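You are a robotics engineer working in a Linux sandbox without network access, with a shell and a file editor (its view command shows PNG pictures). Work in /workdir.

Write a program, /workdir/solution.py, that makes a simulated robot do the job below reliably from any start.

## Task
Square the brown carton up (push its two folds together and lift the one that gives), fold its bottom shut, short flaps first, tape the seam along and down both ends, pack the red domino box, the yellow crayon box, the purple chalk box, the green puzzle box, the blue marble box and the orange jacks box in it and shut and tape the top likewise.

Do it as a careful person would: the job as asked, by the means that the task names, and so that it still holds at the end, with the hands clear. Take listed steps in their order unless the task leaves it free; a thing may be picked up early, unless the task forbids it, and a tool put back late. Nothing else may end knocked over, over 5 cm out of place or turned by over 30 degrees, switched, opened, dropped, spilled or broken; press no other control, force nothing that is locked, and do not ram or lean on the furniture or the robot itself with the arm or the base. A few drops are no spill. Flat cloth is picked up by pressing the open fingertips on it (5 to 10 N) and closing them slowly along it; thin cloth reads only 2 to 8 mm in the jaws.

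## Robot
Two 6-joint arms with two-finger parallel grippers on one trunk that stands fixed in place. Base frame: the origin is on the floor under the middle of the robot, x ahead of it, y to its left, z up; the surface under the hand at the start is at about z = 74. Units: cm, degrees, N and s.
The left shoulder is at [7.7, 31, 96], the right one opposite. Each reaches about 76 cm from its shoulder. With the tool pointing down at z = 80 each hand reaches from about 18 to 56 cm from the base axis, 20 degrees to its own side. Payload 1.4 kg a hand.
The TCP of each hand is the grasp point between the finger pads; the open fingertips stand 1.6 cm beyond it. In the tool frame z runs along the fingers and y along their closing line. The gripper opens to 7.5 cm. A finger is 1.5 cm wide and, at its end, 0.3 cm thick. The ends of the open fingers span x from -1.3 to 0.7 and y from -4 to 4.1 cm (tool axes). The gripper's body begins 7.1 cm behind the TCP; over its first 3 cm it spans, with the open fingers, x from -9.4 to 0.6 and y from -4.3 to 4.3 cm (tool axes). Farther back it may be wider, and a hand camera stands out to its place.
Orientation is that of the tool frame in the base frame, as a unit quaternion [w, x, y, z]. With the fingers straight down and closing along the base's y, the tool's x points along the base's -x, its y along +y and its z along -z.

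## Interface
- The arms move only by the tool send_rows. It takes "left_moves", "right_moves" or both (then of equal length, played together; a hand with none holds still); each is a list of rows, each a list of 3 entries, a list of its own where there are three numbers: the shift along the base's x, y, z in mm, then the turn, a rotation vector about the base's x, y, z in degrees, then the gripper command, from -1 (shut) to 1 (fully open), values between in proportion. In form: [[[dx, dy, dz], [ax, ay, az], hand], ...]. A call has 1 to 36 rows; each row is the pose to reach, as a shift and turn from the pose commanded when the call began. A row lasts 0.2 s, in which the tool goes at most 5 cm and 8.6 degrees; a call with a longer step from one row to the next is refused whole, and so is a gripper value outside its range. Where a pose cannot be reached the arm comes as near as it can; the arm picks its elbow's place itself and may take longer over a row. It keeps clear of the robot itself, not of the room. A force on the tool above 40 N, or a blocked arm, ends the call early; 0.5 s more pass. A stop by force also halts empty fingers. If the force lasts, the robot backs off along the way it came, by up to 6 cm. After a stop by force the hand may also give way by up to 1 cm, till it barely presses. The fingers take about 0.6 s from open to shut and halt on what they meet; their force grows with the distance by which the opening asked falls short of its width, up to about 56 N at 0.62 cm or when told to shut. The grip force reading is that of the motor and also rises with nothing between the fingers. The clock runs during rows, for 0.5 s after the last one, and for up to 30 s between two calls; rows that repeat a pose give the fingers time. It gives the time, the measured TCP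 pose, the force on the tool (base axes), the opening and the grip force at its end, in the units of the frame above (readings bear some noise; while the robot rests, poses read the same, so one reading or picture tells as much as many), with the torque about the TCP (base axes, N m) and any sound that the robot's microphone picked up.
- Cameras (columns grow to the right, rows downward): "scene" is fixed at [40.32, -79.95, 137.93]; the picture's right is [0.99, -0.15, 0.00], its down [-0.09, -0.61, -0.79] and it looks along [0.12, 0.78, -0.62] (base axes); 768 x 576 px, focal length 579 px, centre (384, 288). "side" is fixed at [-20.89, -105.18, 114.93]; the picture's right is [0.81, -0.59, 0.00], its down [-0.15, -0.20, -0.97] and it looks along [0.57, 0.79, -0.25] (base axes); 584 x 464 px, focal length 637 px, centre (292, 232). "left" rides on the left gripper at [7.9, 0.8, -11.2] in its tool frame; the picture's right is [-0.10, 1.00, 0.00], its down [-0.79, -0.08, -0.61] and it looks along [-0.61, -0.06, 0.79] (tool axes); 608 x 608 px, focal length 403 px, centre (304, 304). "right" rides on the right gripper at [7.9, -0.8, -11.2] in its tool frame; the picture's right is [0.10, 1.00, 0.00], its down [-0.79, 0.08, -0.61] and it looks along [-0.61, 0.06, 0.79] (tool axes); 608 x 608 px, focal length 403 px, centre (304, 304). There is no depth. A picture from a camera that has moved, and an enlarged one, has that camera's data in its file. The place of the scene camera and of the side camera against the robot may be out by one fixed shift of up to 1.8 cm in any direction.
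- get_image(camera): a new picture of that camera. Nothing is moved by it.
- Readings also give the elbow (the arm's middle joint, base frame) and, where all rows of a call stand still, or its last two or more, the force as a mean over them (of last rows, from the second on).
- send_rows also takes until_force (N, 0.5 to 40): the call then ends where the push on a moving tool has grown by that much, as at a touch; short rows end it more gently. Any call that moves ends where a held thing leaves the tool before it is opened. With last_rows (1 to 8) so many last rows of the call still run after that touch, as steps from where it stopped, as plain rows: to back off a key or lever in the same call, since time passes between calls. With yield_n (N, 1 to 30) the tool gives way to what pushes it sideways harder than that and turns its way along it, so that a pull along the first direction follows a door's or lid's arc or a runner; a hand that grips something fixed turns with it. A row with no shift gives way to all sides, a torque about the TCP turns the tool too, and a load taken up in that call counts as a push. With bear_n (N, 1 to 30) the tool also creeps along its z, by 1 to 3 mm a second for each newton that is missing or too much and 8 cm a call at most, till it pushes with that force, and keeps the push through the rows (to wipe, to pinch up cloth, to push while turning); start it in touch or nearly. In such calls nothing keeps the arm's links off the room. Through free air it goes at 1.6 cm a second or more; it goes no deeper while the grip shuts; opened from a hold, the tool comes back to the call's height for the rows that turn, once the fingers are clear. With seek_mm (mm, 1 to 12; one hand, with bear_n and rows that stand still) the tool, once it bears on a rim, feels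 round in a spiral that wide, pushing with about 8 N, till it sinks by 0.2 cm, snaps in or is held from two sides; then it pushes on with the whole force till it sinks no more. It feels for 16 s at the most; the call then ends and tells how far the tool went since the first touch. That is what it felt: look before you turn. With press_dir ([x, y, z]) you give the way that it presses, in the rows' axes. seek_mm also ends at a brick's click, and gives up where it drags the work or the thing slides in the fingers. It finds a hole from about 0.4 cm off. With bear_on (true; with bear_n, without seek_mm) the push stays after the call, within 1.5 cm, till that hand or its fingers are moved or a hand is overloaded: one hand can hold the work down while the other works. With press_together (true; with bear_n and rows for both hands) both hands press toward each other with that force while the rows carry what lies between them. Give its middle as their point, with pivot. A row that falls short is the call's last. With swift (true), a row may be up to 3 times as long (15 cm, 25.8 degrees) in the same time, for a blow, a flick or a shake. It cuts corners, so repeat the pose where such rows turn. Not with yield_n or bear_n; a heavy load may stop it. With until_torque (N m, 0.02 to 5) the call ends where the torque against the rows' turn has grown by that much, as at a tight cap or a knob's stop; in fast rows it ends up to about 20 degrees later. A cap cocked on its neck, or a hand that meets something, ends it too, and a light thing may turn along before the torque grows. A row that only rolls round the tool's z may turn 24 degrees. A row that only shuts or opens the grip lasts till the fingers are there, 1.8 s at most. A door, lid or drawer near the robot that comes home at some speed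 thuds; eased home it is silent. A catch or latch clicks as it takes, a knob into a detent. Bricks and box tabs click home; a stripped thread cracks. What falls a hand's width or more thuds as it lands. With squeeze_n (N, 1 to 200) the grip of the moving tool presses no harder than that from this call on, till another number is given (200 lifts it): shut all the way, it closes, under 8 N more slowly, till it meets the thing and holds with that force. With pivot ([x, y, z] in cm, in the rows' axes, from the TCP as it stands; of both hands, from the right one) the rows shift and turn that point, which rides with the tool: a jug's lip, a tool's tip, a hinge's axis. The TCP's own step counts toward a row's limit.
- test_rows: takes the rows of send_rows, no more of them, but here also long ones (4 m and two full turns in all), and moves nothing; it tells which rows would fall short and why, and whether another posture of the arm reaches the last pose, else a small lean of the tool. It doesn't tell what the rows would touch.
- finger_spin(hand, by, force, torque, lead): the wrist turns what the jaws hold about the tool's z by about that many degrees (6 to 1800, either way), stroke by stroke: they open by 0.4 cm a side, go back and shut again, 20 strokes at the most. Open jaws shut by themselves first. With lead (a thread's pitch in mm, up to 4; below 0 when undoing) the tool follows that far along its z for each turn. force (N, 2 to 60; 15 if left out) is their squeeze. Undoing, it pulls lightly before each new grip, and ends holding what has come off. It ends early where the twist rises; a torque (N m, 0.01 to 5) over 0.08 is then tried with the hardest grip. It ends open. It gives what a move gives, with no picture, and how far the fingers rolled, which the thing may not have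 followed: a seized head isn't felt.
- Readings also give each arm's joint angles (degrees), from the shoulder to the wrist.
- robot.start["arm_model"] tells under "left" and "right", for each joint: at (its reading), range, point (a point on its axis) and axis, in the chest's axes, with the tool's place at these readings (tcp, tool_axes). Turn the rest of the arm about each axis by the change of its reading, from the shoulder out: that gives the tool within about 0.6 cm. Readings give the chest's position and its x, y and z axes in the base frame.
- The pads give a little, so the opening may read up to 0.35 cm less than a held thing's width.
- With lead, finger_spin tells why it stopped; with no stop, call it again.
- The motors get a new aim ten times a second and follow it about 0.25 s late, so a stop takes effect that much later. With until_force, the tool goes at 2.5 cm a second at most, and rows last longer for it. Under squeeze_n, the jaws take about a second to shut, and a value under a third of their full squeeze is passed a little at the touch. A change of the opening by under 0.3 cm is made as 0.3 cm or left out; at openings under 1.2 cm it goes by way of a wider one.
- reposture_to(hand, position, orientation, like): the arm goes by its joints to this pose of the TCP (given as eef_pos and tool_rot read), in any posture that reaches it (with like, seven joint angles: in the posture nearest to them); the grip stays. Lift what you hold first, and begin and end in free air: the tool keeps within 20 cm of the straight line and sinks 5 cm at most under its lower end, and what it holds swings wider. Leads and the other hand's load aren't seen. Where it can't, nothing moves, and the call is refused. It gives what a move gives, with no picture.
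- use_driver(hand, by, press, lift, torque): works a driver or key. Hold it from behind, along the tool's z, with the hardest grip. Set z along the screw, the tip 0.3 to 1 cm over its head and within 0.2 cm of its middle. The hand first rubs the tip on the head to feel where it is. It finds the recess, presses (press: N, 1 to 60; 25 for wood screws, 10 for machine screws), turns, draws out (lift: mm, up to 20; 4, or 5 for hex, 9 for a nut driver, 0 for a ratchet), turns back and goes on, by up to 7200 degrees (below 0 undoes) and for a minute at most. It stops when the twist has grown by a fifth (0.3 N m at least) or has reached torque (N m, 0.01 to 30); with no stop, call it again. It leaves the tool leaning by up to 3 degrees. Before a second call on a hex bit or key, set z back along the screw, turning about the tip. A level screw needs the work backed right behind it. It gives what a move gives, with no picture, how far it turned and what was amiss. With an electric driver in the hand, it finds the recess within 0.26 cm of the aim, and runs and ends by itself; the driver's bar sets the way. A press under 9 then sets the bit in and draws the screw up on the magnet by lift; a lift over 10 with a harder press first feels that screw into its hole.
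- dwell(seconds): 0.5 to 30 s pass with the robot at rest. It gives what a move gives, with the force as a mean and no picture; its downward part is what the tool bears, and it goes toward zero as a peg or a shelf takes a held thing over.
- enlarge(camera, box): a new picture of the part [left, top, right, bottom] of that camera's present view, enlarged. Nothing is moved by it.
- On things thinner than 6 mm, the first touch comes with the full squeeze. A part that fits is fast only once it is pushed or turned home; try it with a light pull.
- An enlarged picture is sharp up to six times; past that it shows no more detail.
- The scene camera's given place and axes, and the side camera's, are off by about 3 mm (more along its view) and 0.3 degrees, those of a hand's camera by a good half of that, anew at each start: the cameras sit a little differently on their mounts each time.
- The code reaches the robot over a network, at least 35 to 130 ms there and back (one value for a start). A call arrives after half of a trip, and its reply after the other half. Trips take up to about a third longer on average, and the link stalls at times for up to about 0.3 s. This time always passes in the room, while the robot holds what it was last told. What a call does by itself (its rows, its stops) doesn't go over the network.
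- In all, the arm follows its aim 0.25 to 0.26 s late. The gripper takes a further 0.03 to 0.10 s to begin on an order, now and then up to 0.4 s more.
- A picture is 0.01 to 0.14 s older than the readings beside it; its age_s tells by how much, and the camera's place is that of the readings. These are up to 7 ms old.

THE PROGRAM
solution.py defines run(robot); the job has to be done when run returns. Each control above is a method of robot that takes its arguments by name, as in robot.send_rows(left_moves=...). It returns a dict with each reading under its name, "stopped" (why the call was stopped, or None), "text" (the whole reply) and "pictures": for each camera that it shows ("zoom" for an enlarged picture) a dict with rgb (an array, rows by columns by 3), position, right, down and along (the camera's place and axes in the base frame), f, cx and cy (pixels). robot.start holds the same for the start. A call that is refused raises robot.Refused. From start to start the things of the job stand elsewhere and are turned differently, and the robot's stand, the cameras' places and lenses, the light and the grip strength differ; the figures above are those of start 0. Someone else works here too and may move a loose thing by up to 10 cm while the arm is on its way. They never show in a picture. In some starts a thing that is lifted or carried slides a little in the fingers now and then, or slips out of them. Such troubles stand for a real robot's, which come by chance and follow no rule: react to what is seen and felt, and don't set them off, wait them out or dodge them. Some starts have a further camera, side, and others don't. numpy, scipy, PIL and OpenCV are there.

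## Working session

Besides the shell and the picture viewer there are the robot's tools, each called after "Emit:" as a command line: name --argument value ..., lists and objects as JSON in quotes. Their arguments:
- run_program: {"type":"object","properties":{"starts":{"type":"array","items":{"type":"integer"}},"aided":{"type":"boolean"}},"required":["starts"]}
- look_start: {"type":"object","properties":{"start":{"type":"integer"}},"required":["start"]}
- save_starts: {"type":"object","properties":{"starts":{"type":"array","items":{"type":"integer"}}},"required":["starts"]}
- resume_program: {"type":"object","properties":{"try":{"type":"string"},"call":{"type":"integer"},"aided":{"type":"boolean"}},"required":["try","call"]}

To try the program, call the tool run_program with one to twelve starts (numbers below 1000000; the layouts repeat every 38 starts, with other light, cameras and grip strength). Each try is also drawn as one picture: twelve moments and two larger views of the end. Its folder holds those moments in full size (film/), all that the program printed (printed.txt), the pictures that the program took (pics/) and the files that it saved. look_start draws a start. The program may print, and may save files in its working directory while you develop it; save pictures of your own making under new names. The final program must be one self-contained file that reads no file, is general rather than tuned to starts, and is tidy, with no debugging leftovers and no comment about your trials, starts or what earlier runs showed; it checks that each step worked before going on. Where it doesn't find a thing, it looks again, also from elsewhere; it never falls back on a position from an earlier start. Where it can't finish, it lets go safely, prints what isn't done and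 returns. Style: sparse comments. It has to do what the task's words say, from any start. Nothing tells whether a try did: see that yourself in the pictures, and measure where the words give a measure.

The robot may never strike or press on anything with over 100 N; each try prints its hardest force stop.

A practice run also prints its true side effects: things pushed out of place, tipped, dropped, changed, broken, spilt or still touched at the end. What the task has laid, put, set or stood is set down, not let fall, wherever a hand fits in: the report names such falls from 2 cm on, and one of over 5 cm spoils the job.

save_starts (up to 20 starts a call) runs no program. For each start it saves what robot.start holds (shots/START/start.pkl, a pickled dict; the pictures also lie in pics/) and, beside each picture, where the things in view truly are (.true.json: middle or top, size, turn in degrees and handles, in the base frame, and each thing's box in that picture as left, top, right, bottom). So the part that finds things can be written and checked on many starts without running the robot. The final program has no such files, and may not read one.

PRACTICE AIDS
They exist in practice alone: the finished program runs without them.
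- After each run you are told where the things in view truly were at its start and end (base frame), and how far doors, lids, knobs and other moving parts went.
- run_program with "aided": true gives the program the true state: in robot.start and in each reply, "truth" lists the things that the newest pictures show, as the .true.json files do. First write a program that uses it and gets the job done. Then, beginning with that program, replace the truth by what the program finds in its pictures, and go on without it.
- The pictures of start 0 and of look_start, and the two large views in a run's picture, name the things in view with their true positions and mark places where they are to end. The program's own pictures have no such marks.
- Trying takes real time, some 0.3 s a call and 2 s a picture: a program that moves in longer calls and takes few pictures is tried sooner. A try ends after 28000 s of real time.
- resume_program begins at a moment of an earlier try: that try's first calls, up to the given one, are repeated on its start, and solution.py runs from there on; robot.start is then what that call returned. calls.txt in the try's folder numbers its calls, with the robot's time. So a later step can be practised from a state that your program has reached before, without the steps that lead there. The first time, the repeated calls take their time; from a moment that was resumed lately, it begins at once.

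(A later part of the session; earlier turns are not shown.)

```bash
cd /workdir; cat src2/i_job.py
```

```text
# ---------------------------------------------------------------- the job

LYING, UPRIGHT = carton(-180, 90, SHUT, OPEN), carton(90, 90, SHUT, OPEN)
SHEARED = [carton(-90, wall) for wall in (55, 72, 108, 125)]
LYING_PLACE = vec(48.6, -18.5)
# the angles at which the near, the short and the far upper flaps may be left standing
FLAP_STATES = [(0, 0, 0), (0, 30, 0), (0, 65, 0), (0, 75, 12), (0, 80, 28), (0, 85, 42), (0, 88, 53), (25, 88, 53),
               (42, 88, 42), (53, 88, 53), (90, 90, 90)]
# where in the carton each toy's inner lower edge is set down
SLOTS = {"red": (-5, 1.5, 0.7), "yellow": (-5, -2.1, 1.4), "purple": (5, -2.1, 1.4), "green": (5, 1.5, 0.7),
         "blue": (0, -1.7, 3.4), "orange": (0, 1.5, 4.3)}


def over_carton(T, pts):
    return (np.abs(apply(inv(T), pts)[..., :2]) < (LONG, WIDE)).all(-1)


class Job(Gunner):
    """The steps of the job."""

    inside, effort, flap_states = dict.fromkeys(TOYS, 0.0), 7, FLAP_STATES[:1]

    def make_room(self):
        """Chooses the place to work at, and clears it and the carton's way there."""
        edge = next((x for x in range(10, 44) if self.table.inset([(x, -8, TABLE), (x, -20, TABLE)]) > 0), None)
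        expect(edge, "there is no place on the table that both hands can work at")
        self.spot = vec(np.clip(edge + 11, 43, 49), -13)
        self.landing, self.berth = self.spot + (0, 0.8 * (self.spot[0] - 43)), vec(max(self.spot[0], 47), -24)
        start, end = self.where("carton"), placed(*self.berth, -90)
        self.zones = [block((-20 - 1.5 * t, 20 + 2.5 * t), (-13.5, 13.5), (-1, 9), None, blend(start, end, t))
                      for t in np.linspace(0, 1, 5)]
        self.zones.append(block((-17, 20), (-14.5, 16), (-1, 9), None, placed(*self.spot, -90)))
        if self.in_the_way(*self.things["gun"]):
            self.stage_gun()
        for name in sorted(TOYS, key=lambda n: self.where(n)[0, 3]):
            if self.in_the_way(*self.things[name]):
                self.move_toy(name, lambda: self.waiting_places(name))
        self.zones = self.zones[-2:]

    def waiting_places(self, name):
        places = self.free_places(name, np.arange(24, 66, 3), np.arange(-4, 42, 3), (-60, -20, 20, 90), self.zones)
        base = self.bot.arm["left"].base
        places.sort(key=lambda p: max(45, np.linalg.norm(p[1][:3, 3] - base)) / 8 - min(p[0], 4.5) + abs(p[1][1, 0]))
        return [T for room, T in places[:60] if room > 1]

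    def see_sleeve(self, guess, angles, reach):
        """Finds the carton on its long wall, and the angle of its end walls. The guess is that wall's middle."""
        def attempt(views, angle, T, reach):
            return locate(views, carton(0, angle), T @ pose((WIDE * cosd(angle), 0, 0)), reach, 2 * reach)

        self.bot.stand_back(apply(guess, carton(0).corners[::3]))
        views = [self.bot.view("scene", guess[:3, 3] + 6 * Z, 30)]
        seen = max((attempt(views, a, guess, reach) for a in angles), key=lambda s: s.merit)
        for step in (6, 3, 1):
            wall = seen.shape.wall
            T = seen.T @ pose((-WIDE * cosd(wall), 0, 0))
            others = [attempt(views, a, T, 0.5) for a in (wall - step, wall + step) if a > 1]
            seen = max([seen] + others, key=lambda s: s.merit)
        self.things["carton"] = seen.shape, seen.T
        if not seen.sure:
            self.see_carton([carton(0, a) for a in (2, 25, 50, 70, 90, 110)], reach=4, free=HANDS)
        return self.things["carton"][0].wall

    def square(self):
        """Holds the left fold, and lifts the right one up and over, far enough for the creases to take."""
        beyond = 142
        for least in (89, 89, 87, 85, 85):
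            shape, T = self.things["carton"]
            wall = self.see_sleeve(T @ pose((-WIDE * cosd(shape.wall), 0, 0)), (2, 25, 50, 70, 90), 3)
            if least <= wall <= 98:
                return
            if wall < 8:
                self.things["carton"] = FLAT, self.where("carton")
                self.lay_out(self.berth)
            elif wall > 78:
                beyond += 0.6 * (92 - wall)
            self.raise_fold(beyond)
        raise Failure("the carton does not stay square")

    def raise_fold(self, beyond):
        bot, (shape, T) = self.bot, self.things["carton"]
        C = T @ pose((-WIDE * cosd(shape.wall), 0, 0))
        u, v = C[:3, 0], C[:3, 1]
        flat, stay, low, slack, floor = shape.wall < 8, 0.0, 0.0, 0.0, 0.0

        def finger(x, z, lean):
            return reaching(apply(C, (x, 0, z)), aim(leaning(u, lean), -v))

        def holding(out=0.0, up=0.0):
            return finger(stay - 11 - out, low + up, 42)

        def fold_at(angle, lean=28):
            deep = np.interp(angle, (2, 30), (0, 1))
            T = finger(LONG + 2 * WIDE * cosd(angle) + 0.5 * deep + slack, floor + 2 * WIDE * sind(angle), lean)
            return shifted(T, T[:3, 2] * (0.3 + 1.2 * deep))

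        def squeeze(force):
            return {"left": force * u - 3 * Z, "right": -force * u}

        beside = finger(28.5, 1.2, 28) if flat else shifted(fold_at(shape.wall), 2 * u)
        bot.shut(*HANDS)
        self.approach(left=holding(1.5, 6), right=shifted(beside, 4.5 * Z))
        bot.move(left=holding(1.5, 1.2), right=beside, step=1.5)
        bot.settle(*HANDS)
        if flat:
            bot.move(left=holding(1.5), right=finger(28.5, 0, 28), push=each(-3 * Z), rows=3)
            floor, low = bot.miss("right")[2], bot.miss("left")[2]
            bot.move(right=finger(28.5, floor + 0.3, 28), push={"right": 0 * Z}, rows=2)
            bot.settle("right", within=0.15)
            bot.move(left=holding(), right=finger(26, floor + 0.3, 28), push=squeeze(4), rows=4)
            bot.press(**squeeze(9))
            stay, slack = bot.miss("left") @ u, bot.miss("right") @ u
            expect(abs(slack - stay) < 3, "the fingers have missed the carton's folds")
            bot.move(left=holding(), right=finger(26 + slack, floor + 2.8, 28), step=0.7)
            bot.press(**squeeze(18), rows=6)
            bot.press_together(28, rows=self.effort)
        else:
            bot.move(left=holding(1.5), push={"left": -3 * Z}, rows=3)
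            bot.move(left=holding(), right=fold_at(shape.wall), rows=4)
        for angle, force in ((20, 17), (30, 14), (45, 8), (60, 4), (75, 2), (88, 2)):
            if angle > shape.wall:
                bot.move(right=fold_at(angle), push=squeeze(force if flat else min(force, 9)), step=1.0)
                if flat and angle == 45 and (bot.miss("right") - bot.miss("left")) @ u > 0.8:
                    self.effort = 11
                    bot.move(right=fold_at(4), step=1.0)
                    raise Failure("the folds do not give")
                expect(np.linalg.norm(bot.miss("right")) < 4, "the fold does not rise")
        bot.move(right=fold_at(97, 45), push={"right": -2 * u - 2 * Z}, step=1)
        bot.press(right=-1.5 * u - 9 * Z)
        bot.move(left=[holding(2, 1), holding(7, 5), holding(16, 10)], push={"left": 0 * Z})
        for angle, lean, force in ((110, 40, 8), (122, 30, 6), (beyond, 20, 6)):
            bot.move(right=fold_at(min(angle, beyond), lean), push={"right": -u - force * Z}, step=1.0)
        bot.robot.dwell(seconds=6)
        bot.move(right=[fold_at(a, 25) for a in (125, 110, 95) if a < beyond], push={"right": -2 * Z}, step=1.5)
        bot.move(right=[shifted(fold_at(80, 25), d) for d in (2 * u + Z, 5 * (u + Z))], push={"right": 0 * Z})
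        self.things["carton"] = carton(0), shifted(C, -3 * u)

    def tumble(self):
        """Clamps the end walls near their near edges and lifts, so that the carton rolls over onto its far wall."""
        bot, (before, T) = self.bot, self.things["carton"]
        out, low = 4.5, 1.1
        start = T @ pose((0, -out, before.middle - low))
        end = placed(*LYING_PLACE, -90) @ pose((0, -low, LYING.middle + out))
        top = TABLE + np.hypot(LYING.middle + out, before.middle - low) + 0.5
        frames = [blend(start, end, t) for t in (0.1, 0.3, 0.55, 0.8, 1, 1, 1)]
        rises = 0.35, 0.7, 0.95, 1, 0.7, 0.3, -0.05
        frames = [shifted(F, rise * (top - F[2, 3]) * Z) for F, rise in zip(frames, rises)]

        def hands(F, off, up=0.0):
            v, poses = F[:3, 1], {}
            for hand in HANDS:
                u = bot.arm[hand].side * F[:3, 0]
                R = aim(leaning(u, 45), -v * cosd(15) + (Z + u) * sind(15) * sind(45))
                poses[hand] = reaching(F[:3, 3] - u * (LONG + 0.3 + off) + up * Z, R, vec(0.7, 0, 1.6))
            return poses

        def squeeze(F):
            return {"left": 7.5 * F[:3, 0], "right": -7.5 * F[:3, 0]}

        def spread(F):
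            return (bot.miss("right") - bot.miss("left")) @ F[:3, 0] / 2

        bot.shut(*HANDS)
        self.approach(**hands(start, 4, 2))
        bot.move(**hands(start, 1.2))
        bot.settle(*HANDS)
        bot.move(**hands(start, 0), push=squeeze(start), rows=6)
        off, stray = spread(start), each(0 * Z)
        expect(abs(off) < 1.5, "the fingers have missed the carton's end walls")
        for F in frames:
            bot.move(**{h: shifted(U, -stray[h]) for h, U in hands(F, off).items()}, push=squeeze(F), step=0.7)
            if spread(F) < -1.25:
                break
            stray = {h: np.clip(0.5 * (stray[h] + bot.miss(h) * (1, 0, 1)), -1.5, 1.5) for h in HANDS}
        bot.move(**hands(F, 1.5), push=each(0 * Z), rows=6)
        bot.move(**hands(F, 4.5, 2))
        self.see_carton([LYING, before], placed(*LYING_PLACE, -90), 4, 12, HANDS)
        expect(self.things["carton"][0] is LYING, "the carton has not turned over")

    def set_on_end(self, after):
        """Pinches the upper long flap of the lying carton, and rolls the carton onto its far end."""
        if self.things["carton"][0].roll:
            self.slide(LYING_PLACE, within=(1.4, 5))
        place = self.landing
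        bot, arm, (before, T) = self.bot, self.bot.arm["left"], self.things["carton"]
        far, near = before.corners[:, 1].max(), before.corners[:, 1].min()
        pivots = T @ pose(far * Y), placed(*place, -90) @ pose(-(WIDE + BOARD) * Y)
        frames = [shifted(blend(*pivots, t * t), min(1.5, 9 * t, 9 - 9 * t) * Z)
                  @ pose(R=rot(X, -90 * t)) @ pose(-far * Y) for t in np.linspace(0, 1, 10)]

        def pinch(x, lean, deep):
            R = aim(Y * cosd(lean) + X * sind(lean), Y * sind(lean) - X * cosd(lean))
            return reaching((x, near + deep, 2 * WIDE + 1.5 * BOARD), R, vec(-0.3, 0, 1.2))

        def before_edge(G):
            raised = G @ pose(R=rot(X, 14 * np.sign(G[2, 1])))
            return shifted(raised, (near - 2.4 - G[1, 3]) * Y - X)

        def merit(G):
            room, q = before.clearance(apply(G, outline(3.0))).min(), arm.ik(T @ before_edge(G))[0]
            margins = [arm.margin(T @ G) + 8, arm.margin(frames[-1] @ G) - 4, 4 * arm.from_trunk(q),
                       4 * arm.from_trunk(arm.ik(T @ G)[0])]
            return min(*margins, 6, 30 * room - 9) + G[1, 3] - near - abs(G[0, 3]) / 2

        G = max((pinch(*p) for p in product((1, 0, -2, -4), (45, 52, 60, 68), (2.6, 3.2, 4))), key=merit)
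        clear = before_edge(G)
        bot.jaws(left=4.5, rows=2)
        self.approach(left=T @ clear)
        bot.settle("left")
        bot.move(left=T @ G, step=1.2)
        bot.settle("left", tries=1)
        bot.jaws(left=0, squeeze=30, rows=6)
        held = 0.1 < bot.width("left") < 1.2
        if held:
            bot.move(left=[F @ G for F in frames[1:]] + [shifted(frames[-1] @ G, -0.2 * Z)], step=1.2, turn=4)
        bot.jaws(left=3.5)
        bot.move(left=frames[-1] @ shifted(G, clear[:3, 3] - G[:3, 3] - 2.5 * X) if held else T @ clear, step=1.5)
        self.see_carton([after, before], placed(*place, -90), 3, 8, HANDS)
        expect(self.things["carton"][0] is after, "the carton has not come to stand")

    def stand(self):
        shape = self.things["carton"][0]
        if shape.roll == 0:
            if abs(shape.wall - 90) > 8:
                self.square()
            self.set_on_end(carton(-90))

    def see_shear(self):
        """Finds the sleeve on its end, and the angle of its end walls."""
        views = self.see_carton([carton(-90), *SHEARED], reach=3, turn=12, free=HANDS)
        for step in (4, 2):
            shape, T = self.things["carton"]
            found = [locate(views, carton(-90, shape.wall + k * step), T, 0.5, 4) for k in range(-3, 4)]
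            weights = np.exp([25 * s.merit for s in found])
            wall = round(np.average([s.shape.wall for s in found], weights=weights))
            T = min(found, key=lambda s: abs(s.shape.wall - wall)).T
            self.things["carton"] = carton(-90, wall), T if T[1, 0] < 0 else slid(T, (0, 0, 180))
        return self.things["carton"]

    def true_up(self):
        """Sets the sleeve on its end square and in its place, if its flaps are all still up."""
        shape = self.things["carton"][0]
        if shape.roll > 0 or max(shape.flaps) > 30:
            return
        for slack in (1, 1, 1.2, 1.4, 1.6):
            shape, T = self.see_shear()
            errors = np.linalg.norm(T[:2, 3] - self.landing), abs(yaw_of(T) + 90), abs(shape.wall - 90)
            if (np.array(errors) < slack * vec(3.5, 8, 2.9)).all():
                self.things["carton"] = carton(-90), T
                return
            self.carry_sleeve(placed(*self.landing, yaw_of(T) - np.clip(yaw_of(T) + 90, -40, 40)))
        raise Failure("the carton does not stay square")

    def carry_sleeve(self, goal):
        """Pinches both short flaps, takes the sleeve to the goal and bends it square."""
        bot, (shape, T) = self.bot, self.things["carton"]
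        beyond = np.interp(shape.wall, (66, 88, 92, 114), (105, 95, 85, 75))
        lifted = [(blend(T, goal, t), np.interp(t, (0, 1), (shape.wall, 90)), 0.8) for t in (0, 0.5, 1)]
        stations = [(T, shape.wall, 0), *lifted, (goal, beyond, 0.8), (goal, 90, 0.8), (goal, 90, -0.3)]

        def path(hand, lean, along):
            poses = []
            for F, wall, up in stations:
                d = F[:3, :3] @ vec(cosd(wall), sind(wall), 0)
                p = apply(F, (-bot.arm[hand].side * (LONG + BOARD / 2), 0, 2 * shape.middle - 2.8 + up)) + along * d
                poses.append(reaching(p, aim(leaning(d, lean), -d), vec(-0.3, 0, 1.2)))
            return [backed(poses[0], 0.8), *poses, backed(poses[-1], 0.8)]

        paths = {h: max((path(h, *p) for p in product((30, 40, 20, 50, 10), (0, -2))),
                        key=lambda poses: min(8, bot.arm[h].margin(*poses))) for h in HANDS}
        bot.jaws(left=7, right=7, rows=2)
        self.approach(**{h: p[0] for h, p in paths.items()})
        bot.settle(*HANDS)
        bot.move(**{h: p[1] for h, p in paths.items()}, step=1.2)
        bot.jaws(left=0, right=0, squeeze=40, rows=7)
        held = all(0.1 < bot.width(h) < 1.2 for h in HANDS)
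        if held:
            bot.move(**{h: p[2:-1] for h, p in paths.items()}, step=1, turn=3, rows=3)
< truncated lines 281-485 >
...shifted(T, 2.2 * Z))
        else:
            return
        bot.move(left=T, push={"left": -18 * Z}, opening={"left": 3.6}, step=0.6)

    def tape_reaches(self, length):
        """Whether tape is to be seen down the right end wall, and this far along the seam."""
        for bearing in (-15, 20):
            B = self.hinges()
            close = self.glance("right", apply(B, (6, 0, -2)), 30, rot(Z, bearing) @ B[:3, 0], 45)
            views = self.see_carton([self.upper(90, 90, 90)], reach=2, views=[close] if close else [])
            down, along = self.tape_seen(self.hinges(), views)
            if down > 4 and along > length:
                return True
        return False

    def tape_half(self, length):
        """Tapes the right end, so that the tape then reaches this far along the seam."""
        for force in (5, 6, 7):
            if not self.held:
                self.pick_gun()
            if self.bot.idle(["left"]):
                self.hold_down()
                if length < 15:
                    self.see_carton(self.standing([(90, 90, 90), (40, 90, 90), (90, 90, 40)]), reach=2)
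                    expect(min(self.things["carton"][0].flaps) == 90, "the long flaps are not down")
            self.strip(self.hinges(), force, self.hold_down)
            self.rest_gun()
            if length > 15:
                self.let_up()
            if self.tape_reaches(length):
                return self.let_up()
        raise Failure("the tape does not stick")

    def let_up(self):
        if not self.bot.idle(["left"]):
            self.bot.move(left=shifted(self.bot.goal("left"), 4 * Z), push={"left": 0 * Z}, step=1)
            self.see_carton(free=HANDS)

    def fold_and_tape(self):
        """Folds the upper flaps down from where they stand, and lays the first strip."""
        near, short, far = self.things["carton"][0].flaps
        self.stage_gun()
        if self.things["carton"][0].limp:
            self.true_up()
            self.slide(self.landing, within=(6, 13))
        else:
            self.slide(self.spot, within=(2, 6) if far < 20 else (4, 8))
        if near < 40:
            if short < 45:
                self.flap_states = FLAP_STATES[:3]
                self.fold_short_flaps(120)
            self.flap_states = FLAP_STATES[2:8]
            self.fold_far_flap(far)
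            self.flap_states = FLAP_STATES[5:10]
            self.fold_near_flap()
        self.flap_states = FLAP_STATES[6:]
        self.tape_half(12)

    def tape_on(self):
        self.stage_gun()
        self.slide(self.spot, within=(3, 7))
        self.tape_half(20.5)

    def turn_over(self):
        if self.things["carton"][0].roll == -90:
            self.slide(self.spot, within=(4, 8))
            self.tumble()
        if self.things["carton"][0] is LYING:
            self.flap_states = FLAP_STATES[:1]
            self.set_on_end(UPRIGHT)

    def way_in(self, name):
        """The toy's poses from over the carton down to its place, where it stands on its inner edge."""
        x, side = SLOTS[name][0], np.sign(SLOTS[name][1])
        last = pose(SLOTS[name], rot(X, 21 * side)) @ pose(side * TOYS[name][1] / 2 * Y)
        poses = [pose((0.4 * x, 0, 19.5)), pose((0.85 * x, 0, 9)),
                 pose(last[:3, 3] * (0.93, 0.55, 1) + 4 * Z, rot(X, 13 * side)), last]
        return [self.where("carton") @ P @ pose(R=rot(Z, 180 * (x < 0))) for P in poses]

    def stow(self, name):
        """Lowers the toy that the right hand holds into the carton, and takes the hand out."""
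        bot, arm = self.bot, self.bot.arm["right"]
        self.approach(right=self.way_in(name)[0] @ arm.grip)
        way = [T @ arm.grip for T in self.way_in(name)]
        stops = (0.25, 0.6, 1), (1,), (0.4, 0.75)
        bot.creep("right", [blend(a, b, t) for a, b, ts in zip(way, way[1:], stops) for t in ts])
        bot.move(right=way[3], step=0.5, turn=2)
        expect(abs(bot.width("right") - TOYS[name][1]) < 0.6, f"the {name} box has left the hand")
        arm.weight = 0.0
        bot.press(right=-2 * Z, rows=3)
        bot.press(right=0 * Z, rows=1)
        bot.jaws(right=TOYS[name][1] + 0.9)
        del self.held["right"]
        arm.carry()
        short = max(0.0, bot.miss("right")[2] - 0.7) * Z
        bot.move(right=[shifted(way[3], short - 2.2 * way[3][:3, 2] + 0.5 * Z), shifted(way[2], short)], step=0.9)
        bot.move(right=[shifted(way[1], short), way[0]], opening={"right": 1}, step=1.8)

    def look_inside(self):
        """The toys whose colour the carton shows more of than at the last look."""
        T, before = self.where("carton"), self.inside
        view = self.glance("right", T[:3, 3] + 4 * Z, 29, T[:3, 0], 75)
        self.see_carton(reach=2, views=[view] if view else [])
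        if view:
            within = over_carton(self.where("carton"), CELLS)
            self.inside = {name: 0.25 * from_above(view, name, 4)[1][within].sum() for name in TOYS}
        return [name for name in TOYS if self.inside[name] > before[name] + 3]

    def find_fallen(self, name):
        (shape, T), before = self.things["carton"], self.inside
        near = name in TOYS and shape is UPRIGHT and gap(T, self.where(name))[0] < 22
        if not (near and name in self.look_inside()):
            with suppress(Failure):
                return self.find(name)
            expect(near and self.see_inside(name).fair, f"the {name} is not to be found")
        del self.things[name]
        self.inside = before
        for attempt in range(4):
            if self.fish_out(name, attempt):
                return

    def see_inside(self, name):
        """Finds a toy in the carton, where it may lie askew on others."""
        bot, C, views, found = self.bot, self.where("carton"), [], []
        target = apply(C, 4 * Z)
        bot.shut("right")
        for eye in ((7, 0, 33), (-2, 3, 33), (-2, -3, 33)):
            bot.travel("right", watching(target, apply(C, eye), C[:3, 0]))
            views.append(bot.view("right"))
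            self.see_carton(reach=3, turn=8, views=views)
            C = self.where("carton")
            target = next((p + 4 * Z for p in spots(views[-1], name, 5, 4, 4) if over_carton(C, p)), target)
        for shape, level, yaw in product(toy_sides(name), (0.7, 3.7), (0, 90)):
            T = locate(views, shape, shifted(placed(*target[:2], yaw), level * Z), 3, 45).T
            found += [Sighting(views, shape, turned(T, rot(T[:3, 0], roll), apply(T, shape.size[2] * Z)),
                               (0.8, 0.8, 0.5, 0.3, 0.2), nudged, (2, 2, 1.5, 10, 10, 20)) for roll in (0, -22, 22)]
        return max(found, key=lambda s: s.evidence - 0.45 * s.count)

    def ways_to(self, shape, T):
        """Ways into the carton to a toy, the best first: their merit, the grip, the opening and the hand's poses."""
        C, rim, found = self.where("carton"), UPRIGHT.corners[:, 2].max(), []
        for flip, lean, twist, tilt, spare in product((0, 180), (0, 12, 24, 36), (0, 15, -15, 30, -30),
                                                      (0, 11, -11, 22, -22), (2.8, 1.7)):
            grip, opening = toy_grip(shape.size, flip, lean, 0, 2.0), min(7.5, shape.size[1] + spare)
            goal = T @ pose(Z * 2 * sind(abs(tilt)), rot(Z, twist) @ rot(X, tilt)) @ grip
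            middle, top = (C[:3, 3] - goal[:3, 3]) * (1, 1, 0), TABLE + 23 - goal[2, 3]
            way = [shifted(goal, t * middle + up * Z) for t, up in ((0.7, top), (0.2, 7), (0, 3), (0, 0))]
            pts = np.vstack([apply(inv(C) @ U, outline(opening)) for U in way])
            room = np.maximum(((LONG, WIDE) - np.abs(pts[:, :2])).min(1), pts[:, 2] - rim).min()
            if room > -0.3 and goal[2, 2] < -0.7 and self.bot.arm["right"].margin(*way) > 3:
                cost = (abs(twist) + abs(tilt)) / 40 + lean / 200 - 0.5 * opening
                found.append((min(room, 0.8) - cost, grip, opening, way))
        return sorted(found, key=lambda f: -f[0])

    def fish_out(self, name, attempt):
        """Takes a fallen toy out of the carton again, and lays it on the table. Tells whether it could."""
        bot, seen = self.bot, self.see_inside(name)
        ways = self.ways_to(seen.shape, seen.T)[attempt:attempt + 5]
        options = ((grip, opening, way, T) for _, grip, opening, way in ways
                   for T in self.handy_places(name, seen.shape) if self.ease("right", T @ grip, opening) > 0.3)
        grip, opening, way, place = next(options, [None] * 4)
        if not seen.fair or way is None:
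            return False
        bot.jaws(right=opening)
        bot.travel("right", way[0])
        with suppress(Failure):
            bot.creep("right", [*(blend(way[0], way[1], t) for t in (0.5, 0.8)), *way[1:3]])
            expect(np.linalg.norm(bot.miss("right")) < 1.4, "the hand has met something")
            bot.move(right=way[3], step=0.6)
            if np.linalg.norm(bot.miss("right")) < 1.4:
                bot.jaws(right=0, squeeze=TOY_SQUEEZE, rows=7)
                if abs(bot.width("right") - seen.shape.size[1]) < 0.7:
                    bot.arm["right"].carry(seen.shape, shifted(grip, max(bot.miss("right")[2], 0) * Z), TOY_WEIGHT)
                    self.held["right"] = name, seen.shape, place, opening
                else:
                    bot.jaws(right=opening)
        bot.move(right=[U for U in way[:0:-1] if U[2, 3] > bot.read("right")[2, 3] + 1] + way[:1], step=1.2)
        if "right" in self.held:
            self.put("right", place, opening)
        return name in self.things

    def handy_places(self, name, shape):
        """Free places beside the carton, the best for the right hand first."""
        found = self.free_places(name, np.arange(27, 54, 3), np.arange(-11, 11, 3), (0, 30, 60, 90, -40, 180, 210),
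                                 [block((-14, 14), (-11, 11), (-1, 9), None, self.where("carton"))], shape)
        best = placed(38, -3, 30)
        found.sort(key=lambda p: gap(p[1], best)[0] + abs(wrap(yaw_of(p[1]) - yaw_of(best), 180)) / 15 - min(p[0], 6))
        return [T for room, T in found[:110] if room > 2]

    def pack(self, name):
        size = TOYS[name]
        grip, opening = toy_grip(size, 0, 24 if SLOTS[name][0] else 3, 0, 1.7), size[1] + 2

        def handy(T):
            return max((self.ease("right", slid(T, (0, 0, turn)) @ grip, opening, [name]), turn) for turn in (0, 180))

        def places():
            return (T for T in self.handy_places(name, self.things[name][0]) if handy(T)[0] > 0.8)

        def plan():
            shape, T = self.things[name]
            ease, turn = handy(T)
            if ease < 0.2 or shape.size != size:
                raise Moved(f"the {name} box has moved")
            self.things[name] = shape, slid(T, (0, 0, turn))
            return grip, opening, np.eye(4)

        if name not in self.things:
            return
        self.slide(vec(np.clip(self.spot[0] - 4, 40, 43), -26), within=(2.5, 6))
        for _ in range(5):
            if self.things[name][0].size != size:
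                self.draw_near(name)
            elif handy(self.where(name))[0] < 0.6:
                self.move_toy(name, places)
        self.take("right", name, plan, TOY_SQUEEZE, size[1], TOY_WEIGHT)
        self.stow(name)
        if name not in self.look_inside() and not self.see_inside(name).fair:
            with suppress(Failure):
                self.search(name, toy_sides(name))
            expect(name not in self.things, f"the {name} box is not in the carton")

    def recover(self):
        """Lets go, and sees how the carton has been left."""
        self.let_go()
        if self.table is None:
            return
        shape = self.things["carton"][0]
        if shape.roll == 0:
            shapes = [carton(0, wall) for wall in (2, 25, 50, 70, 90, 110)] + [carton(-90)]
        elif shape is LYING:
            shapes = [LYING, UPRIGHT]
        else:
            shapes = self.standing(self.flap_states) + [LYING] * (shape.roll < 0 and shape.flaps[0] == 90)
        views = self.see_carton(shapes, reach=6, turn=30, free=HANDS)
        shape, T = self.things["carton"]
        if shape.roll % 180 and shape.wall == 90 and len(self.flap_states) > 1:
            views += filter(None, (self.glance(h, T[:3, 3] + shape.middle * Z, 40) for h in HANDS
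                                   if all(view.camera != h for view in views)))
            self.see_flaps(views)

    def see_flaps(self, views):
        """Finds the angles at which the upper flaps have been left standing."""
        def best(states, T):
            return max((Sighting(views, self.upper(*state), T) for state in states), key=lambda s: s.evidence)

        seen = best(self.flap_states, self.where("carton"))
        for i in (1, 2, 0) if seen.shape.flaps[0] < 90 else ():
            old = seen.shape.flaps
            angles = [a for a in range(old[i] - 15, old[i] + 16, 3) if 0 <= a <= 90]
            seen = best([(*old[:i], a, *old[i + 1:]) for a in angles], seen.T)
        self.things["carton"] = seen.shape, seen.T

    def persist(self, step, *args):
        """Does a step; after a mishap, puts things in order and does it again."""
        mishaps = 0.0
        while True:
            try:
                if mishaps:
                    self.recover()
                return step(*args)
            except Exception as trouble:
                mishaps += 0.5 if isinstance(trouble, Moved) else 1
                if mishaps >= 5:
                    raise

    def steps(self):
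        def seal(end):
            return [(f"folding the {end} shut", self.fold_and_tape),
                    (f"turning the carton for the {end}'s second strip", lambda: self.slide(self.spot, half_turn=True)),
                    (f"taping the {end}'s second end", self.tape_on)]

        return [("finding the carton", self.calibrate), ("finding the other things", self.survey),
                ("making room", self.make_room), ("squaring the carton", self.square),
                ("standing it on end", self.stand), *seal("bottom"), ("turning it upright", self.turn_over),
                *[(f"packing the {name} box", lambda name=name: self.pack(name)) for name in TOYS],
                *seal("top"), ("putting the tape gun back", self.return_gun)]

    def leave(self):
        """Lets go of everything, and takes the hands clear."""
        for step in (self.let_go, self.return_gun, lambda: self.bot.stand_back(BENCH)):
            try:
                step()
            except Exception as trouble:
                print("While clearing up:", trouble)


def run(robot):
    job = Job(robot)
    steps = job.steps()
    for i, (what, step) in enumerate(steps):
        try:
            job.persist(step)
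        except Exception as trouble:
            print(f"Stopped: {trouble}. Not done: {', '.join(what for what, _ in steps[i:])}.")
            break
    else:
        print("The carton is packed and taped.")
    job.leave()
```

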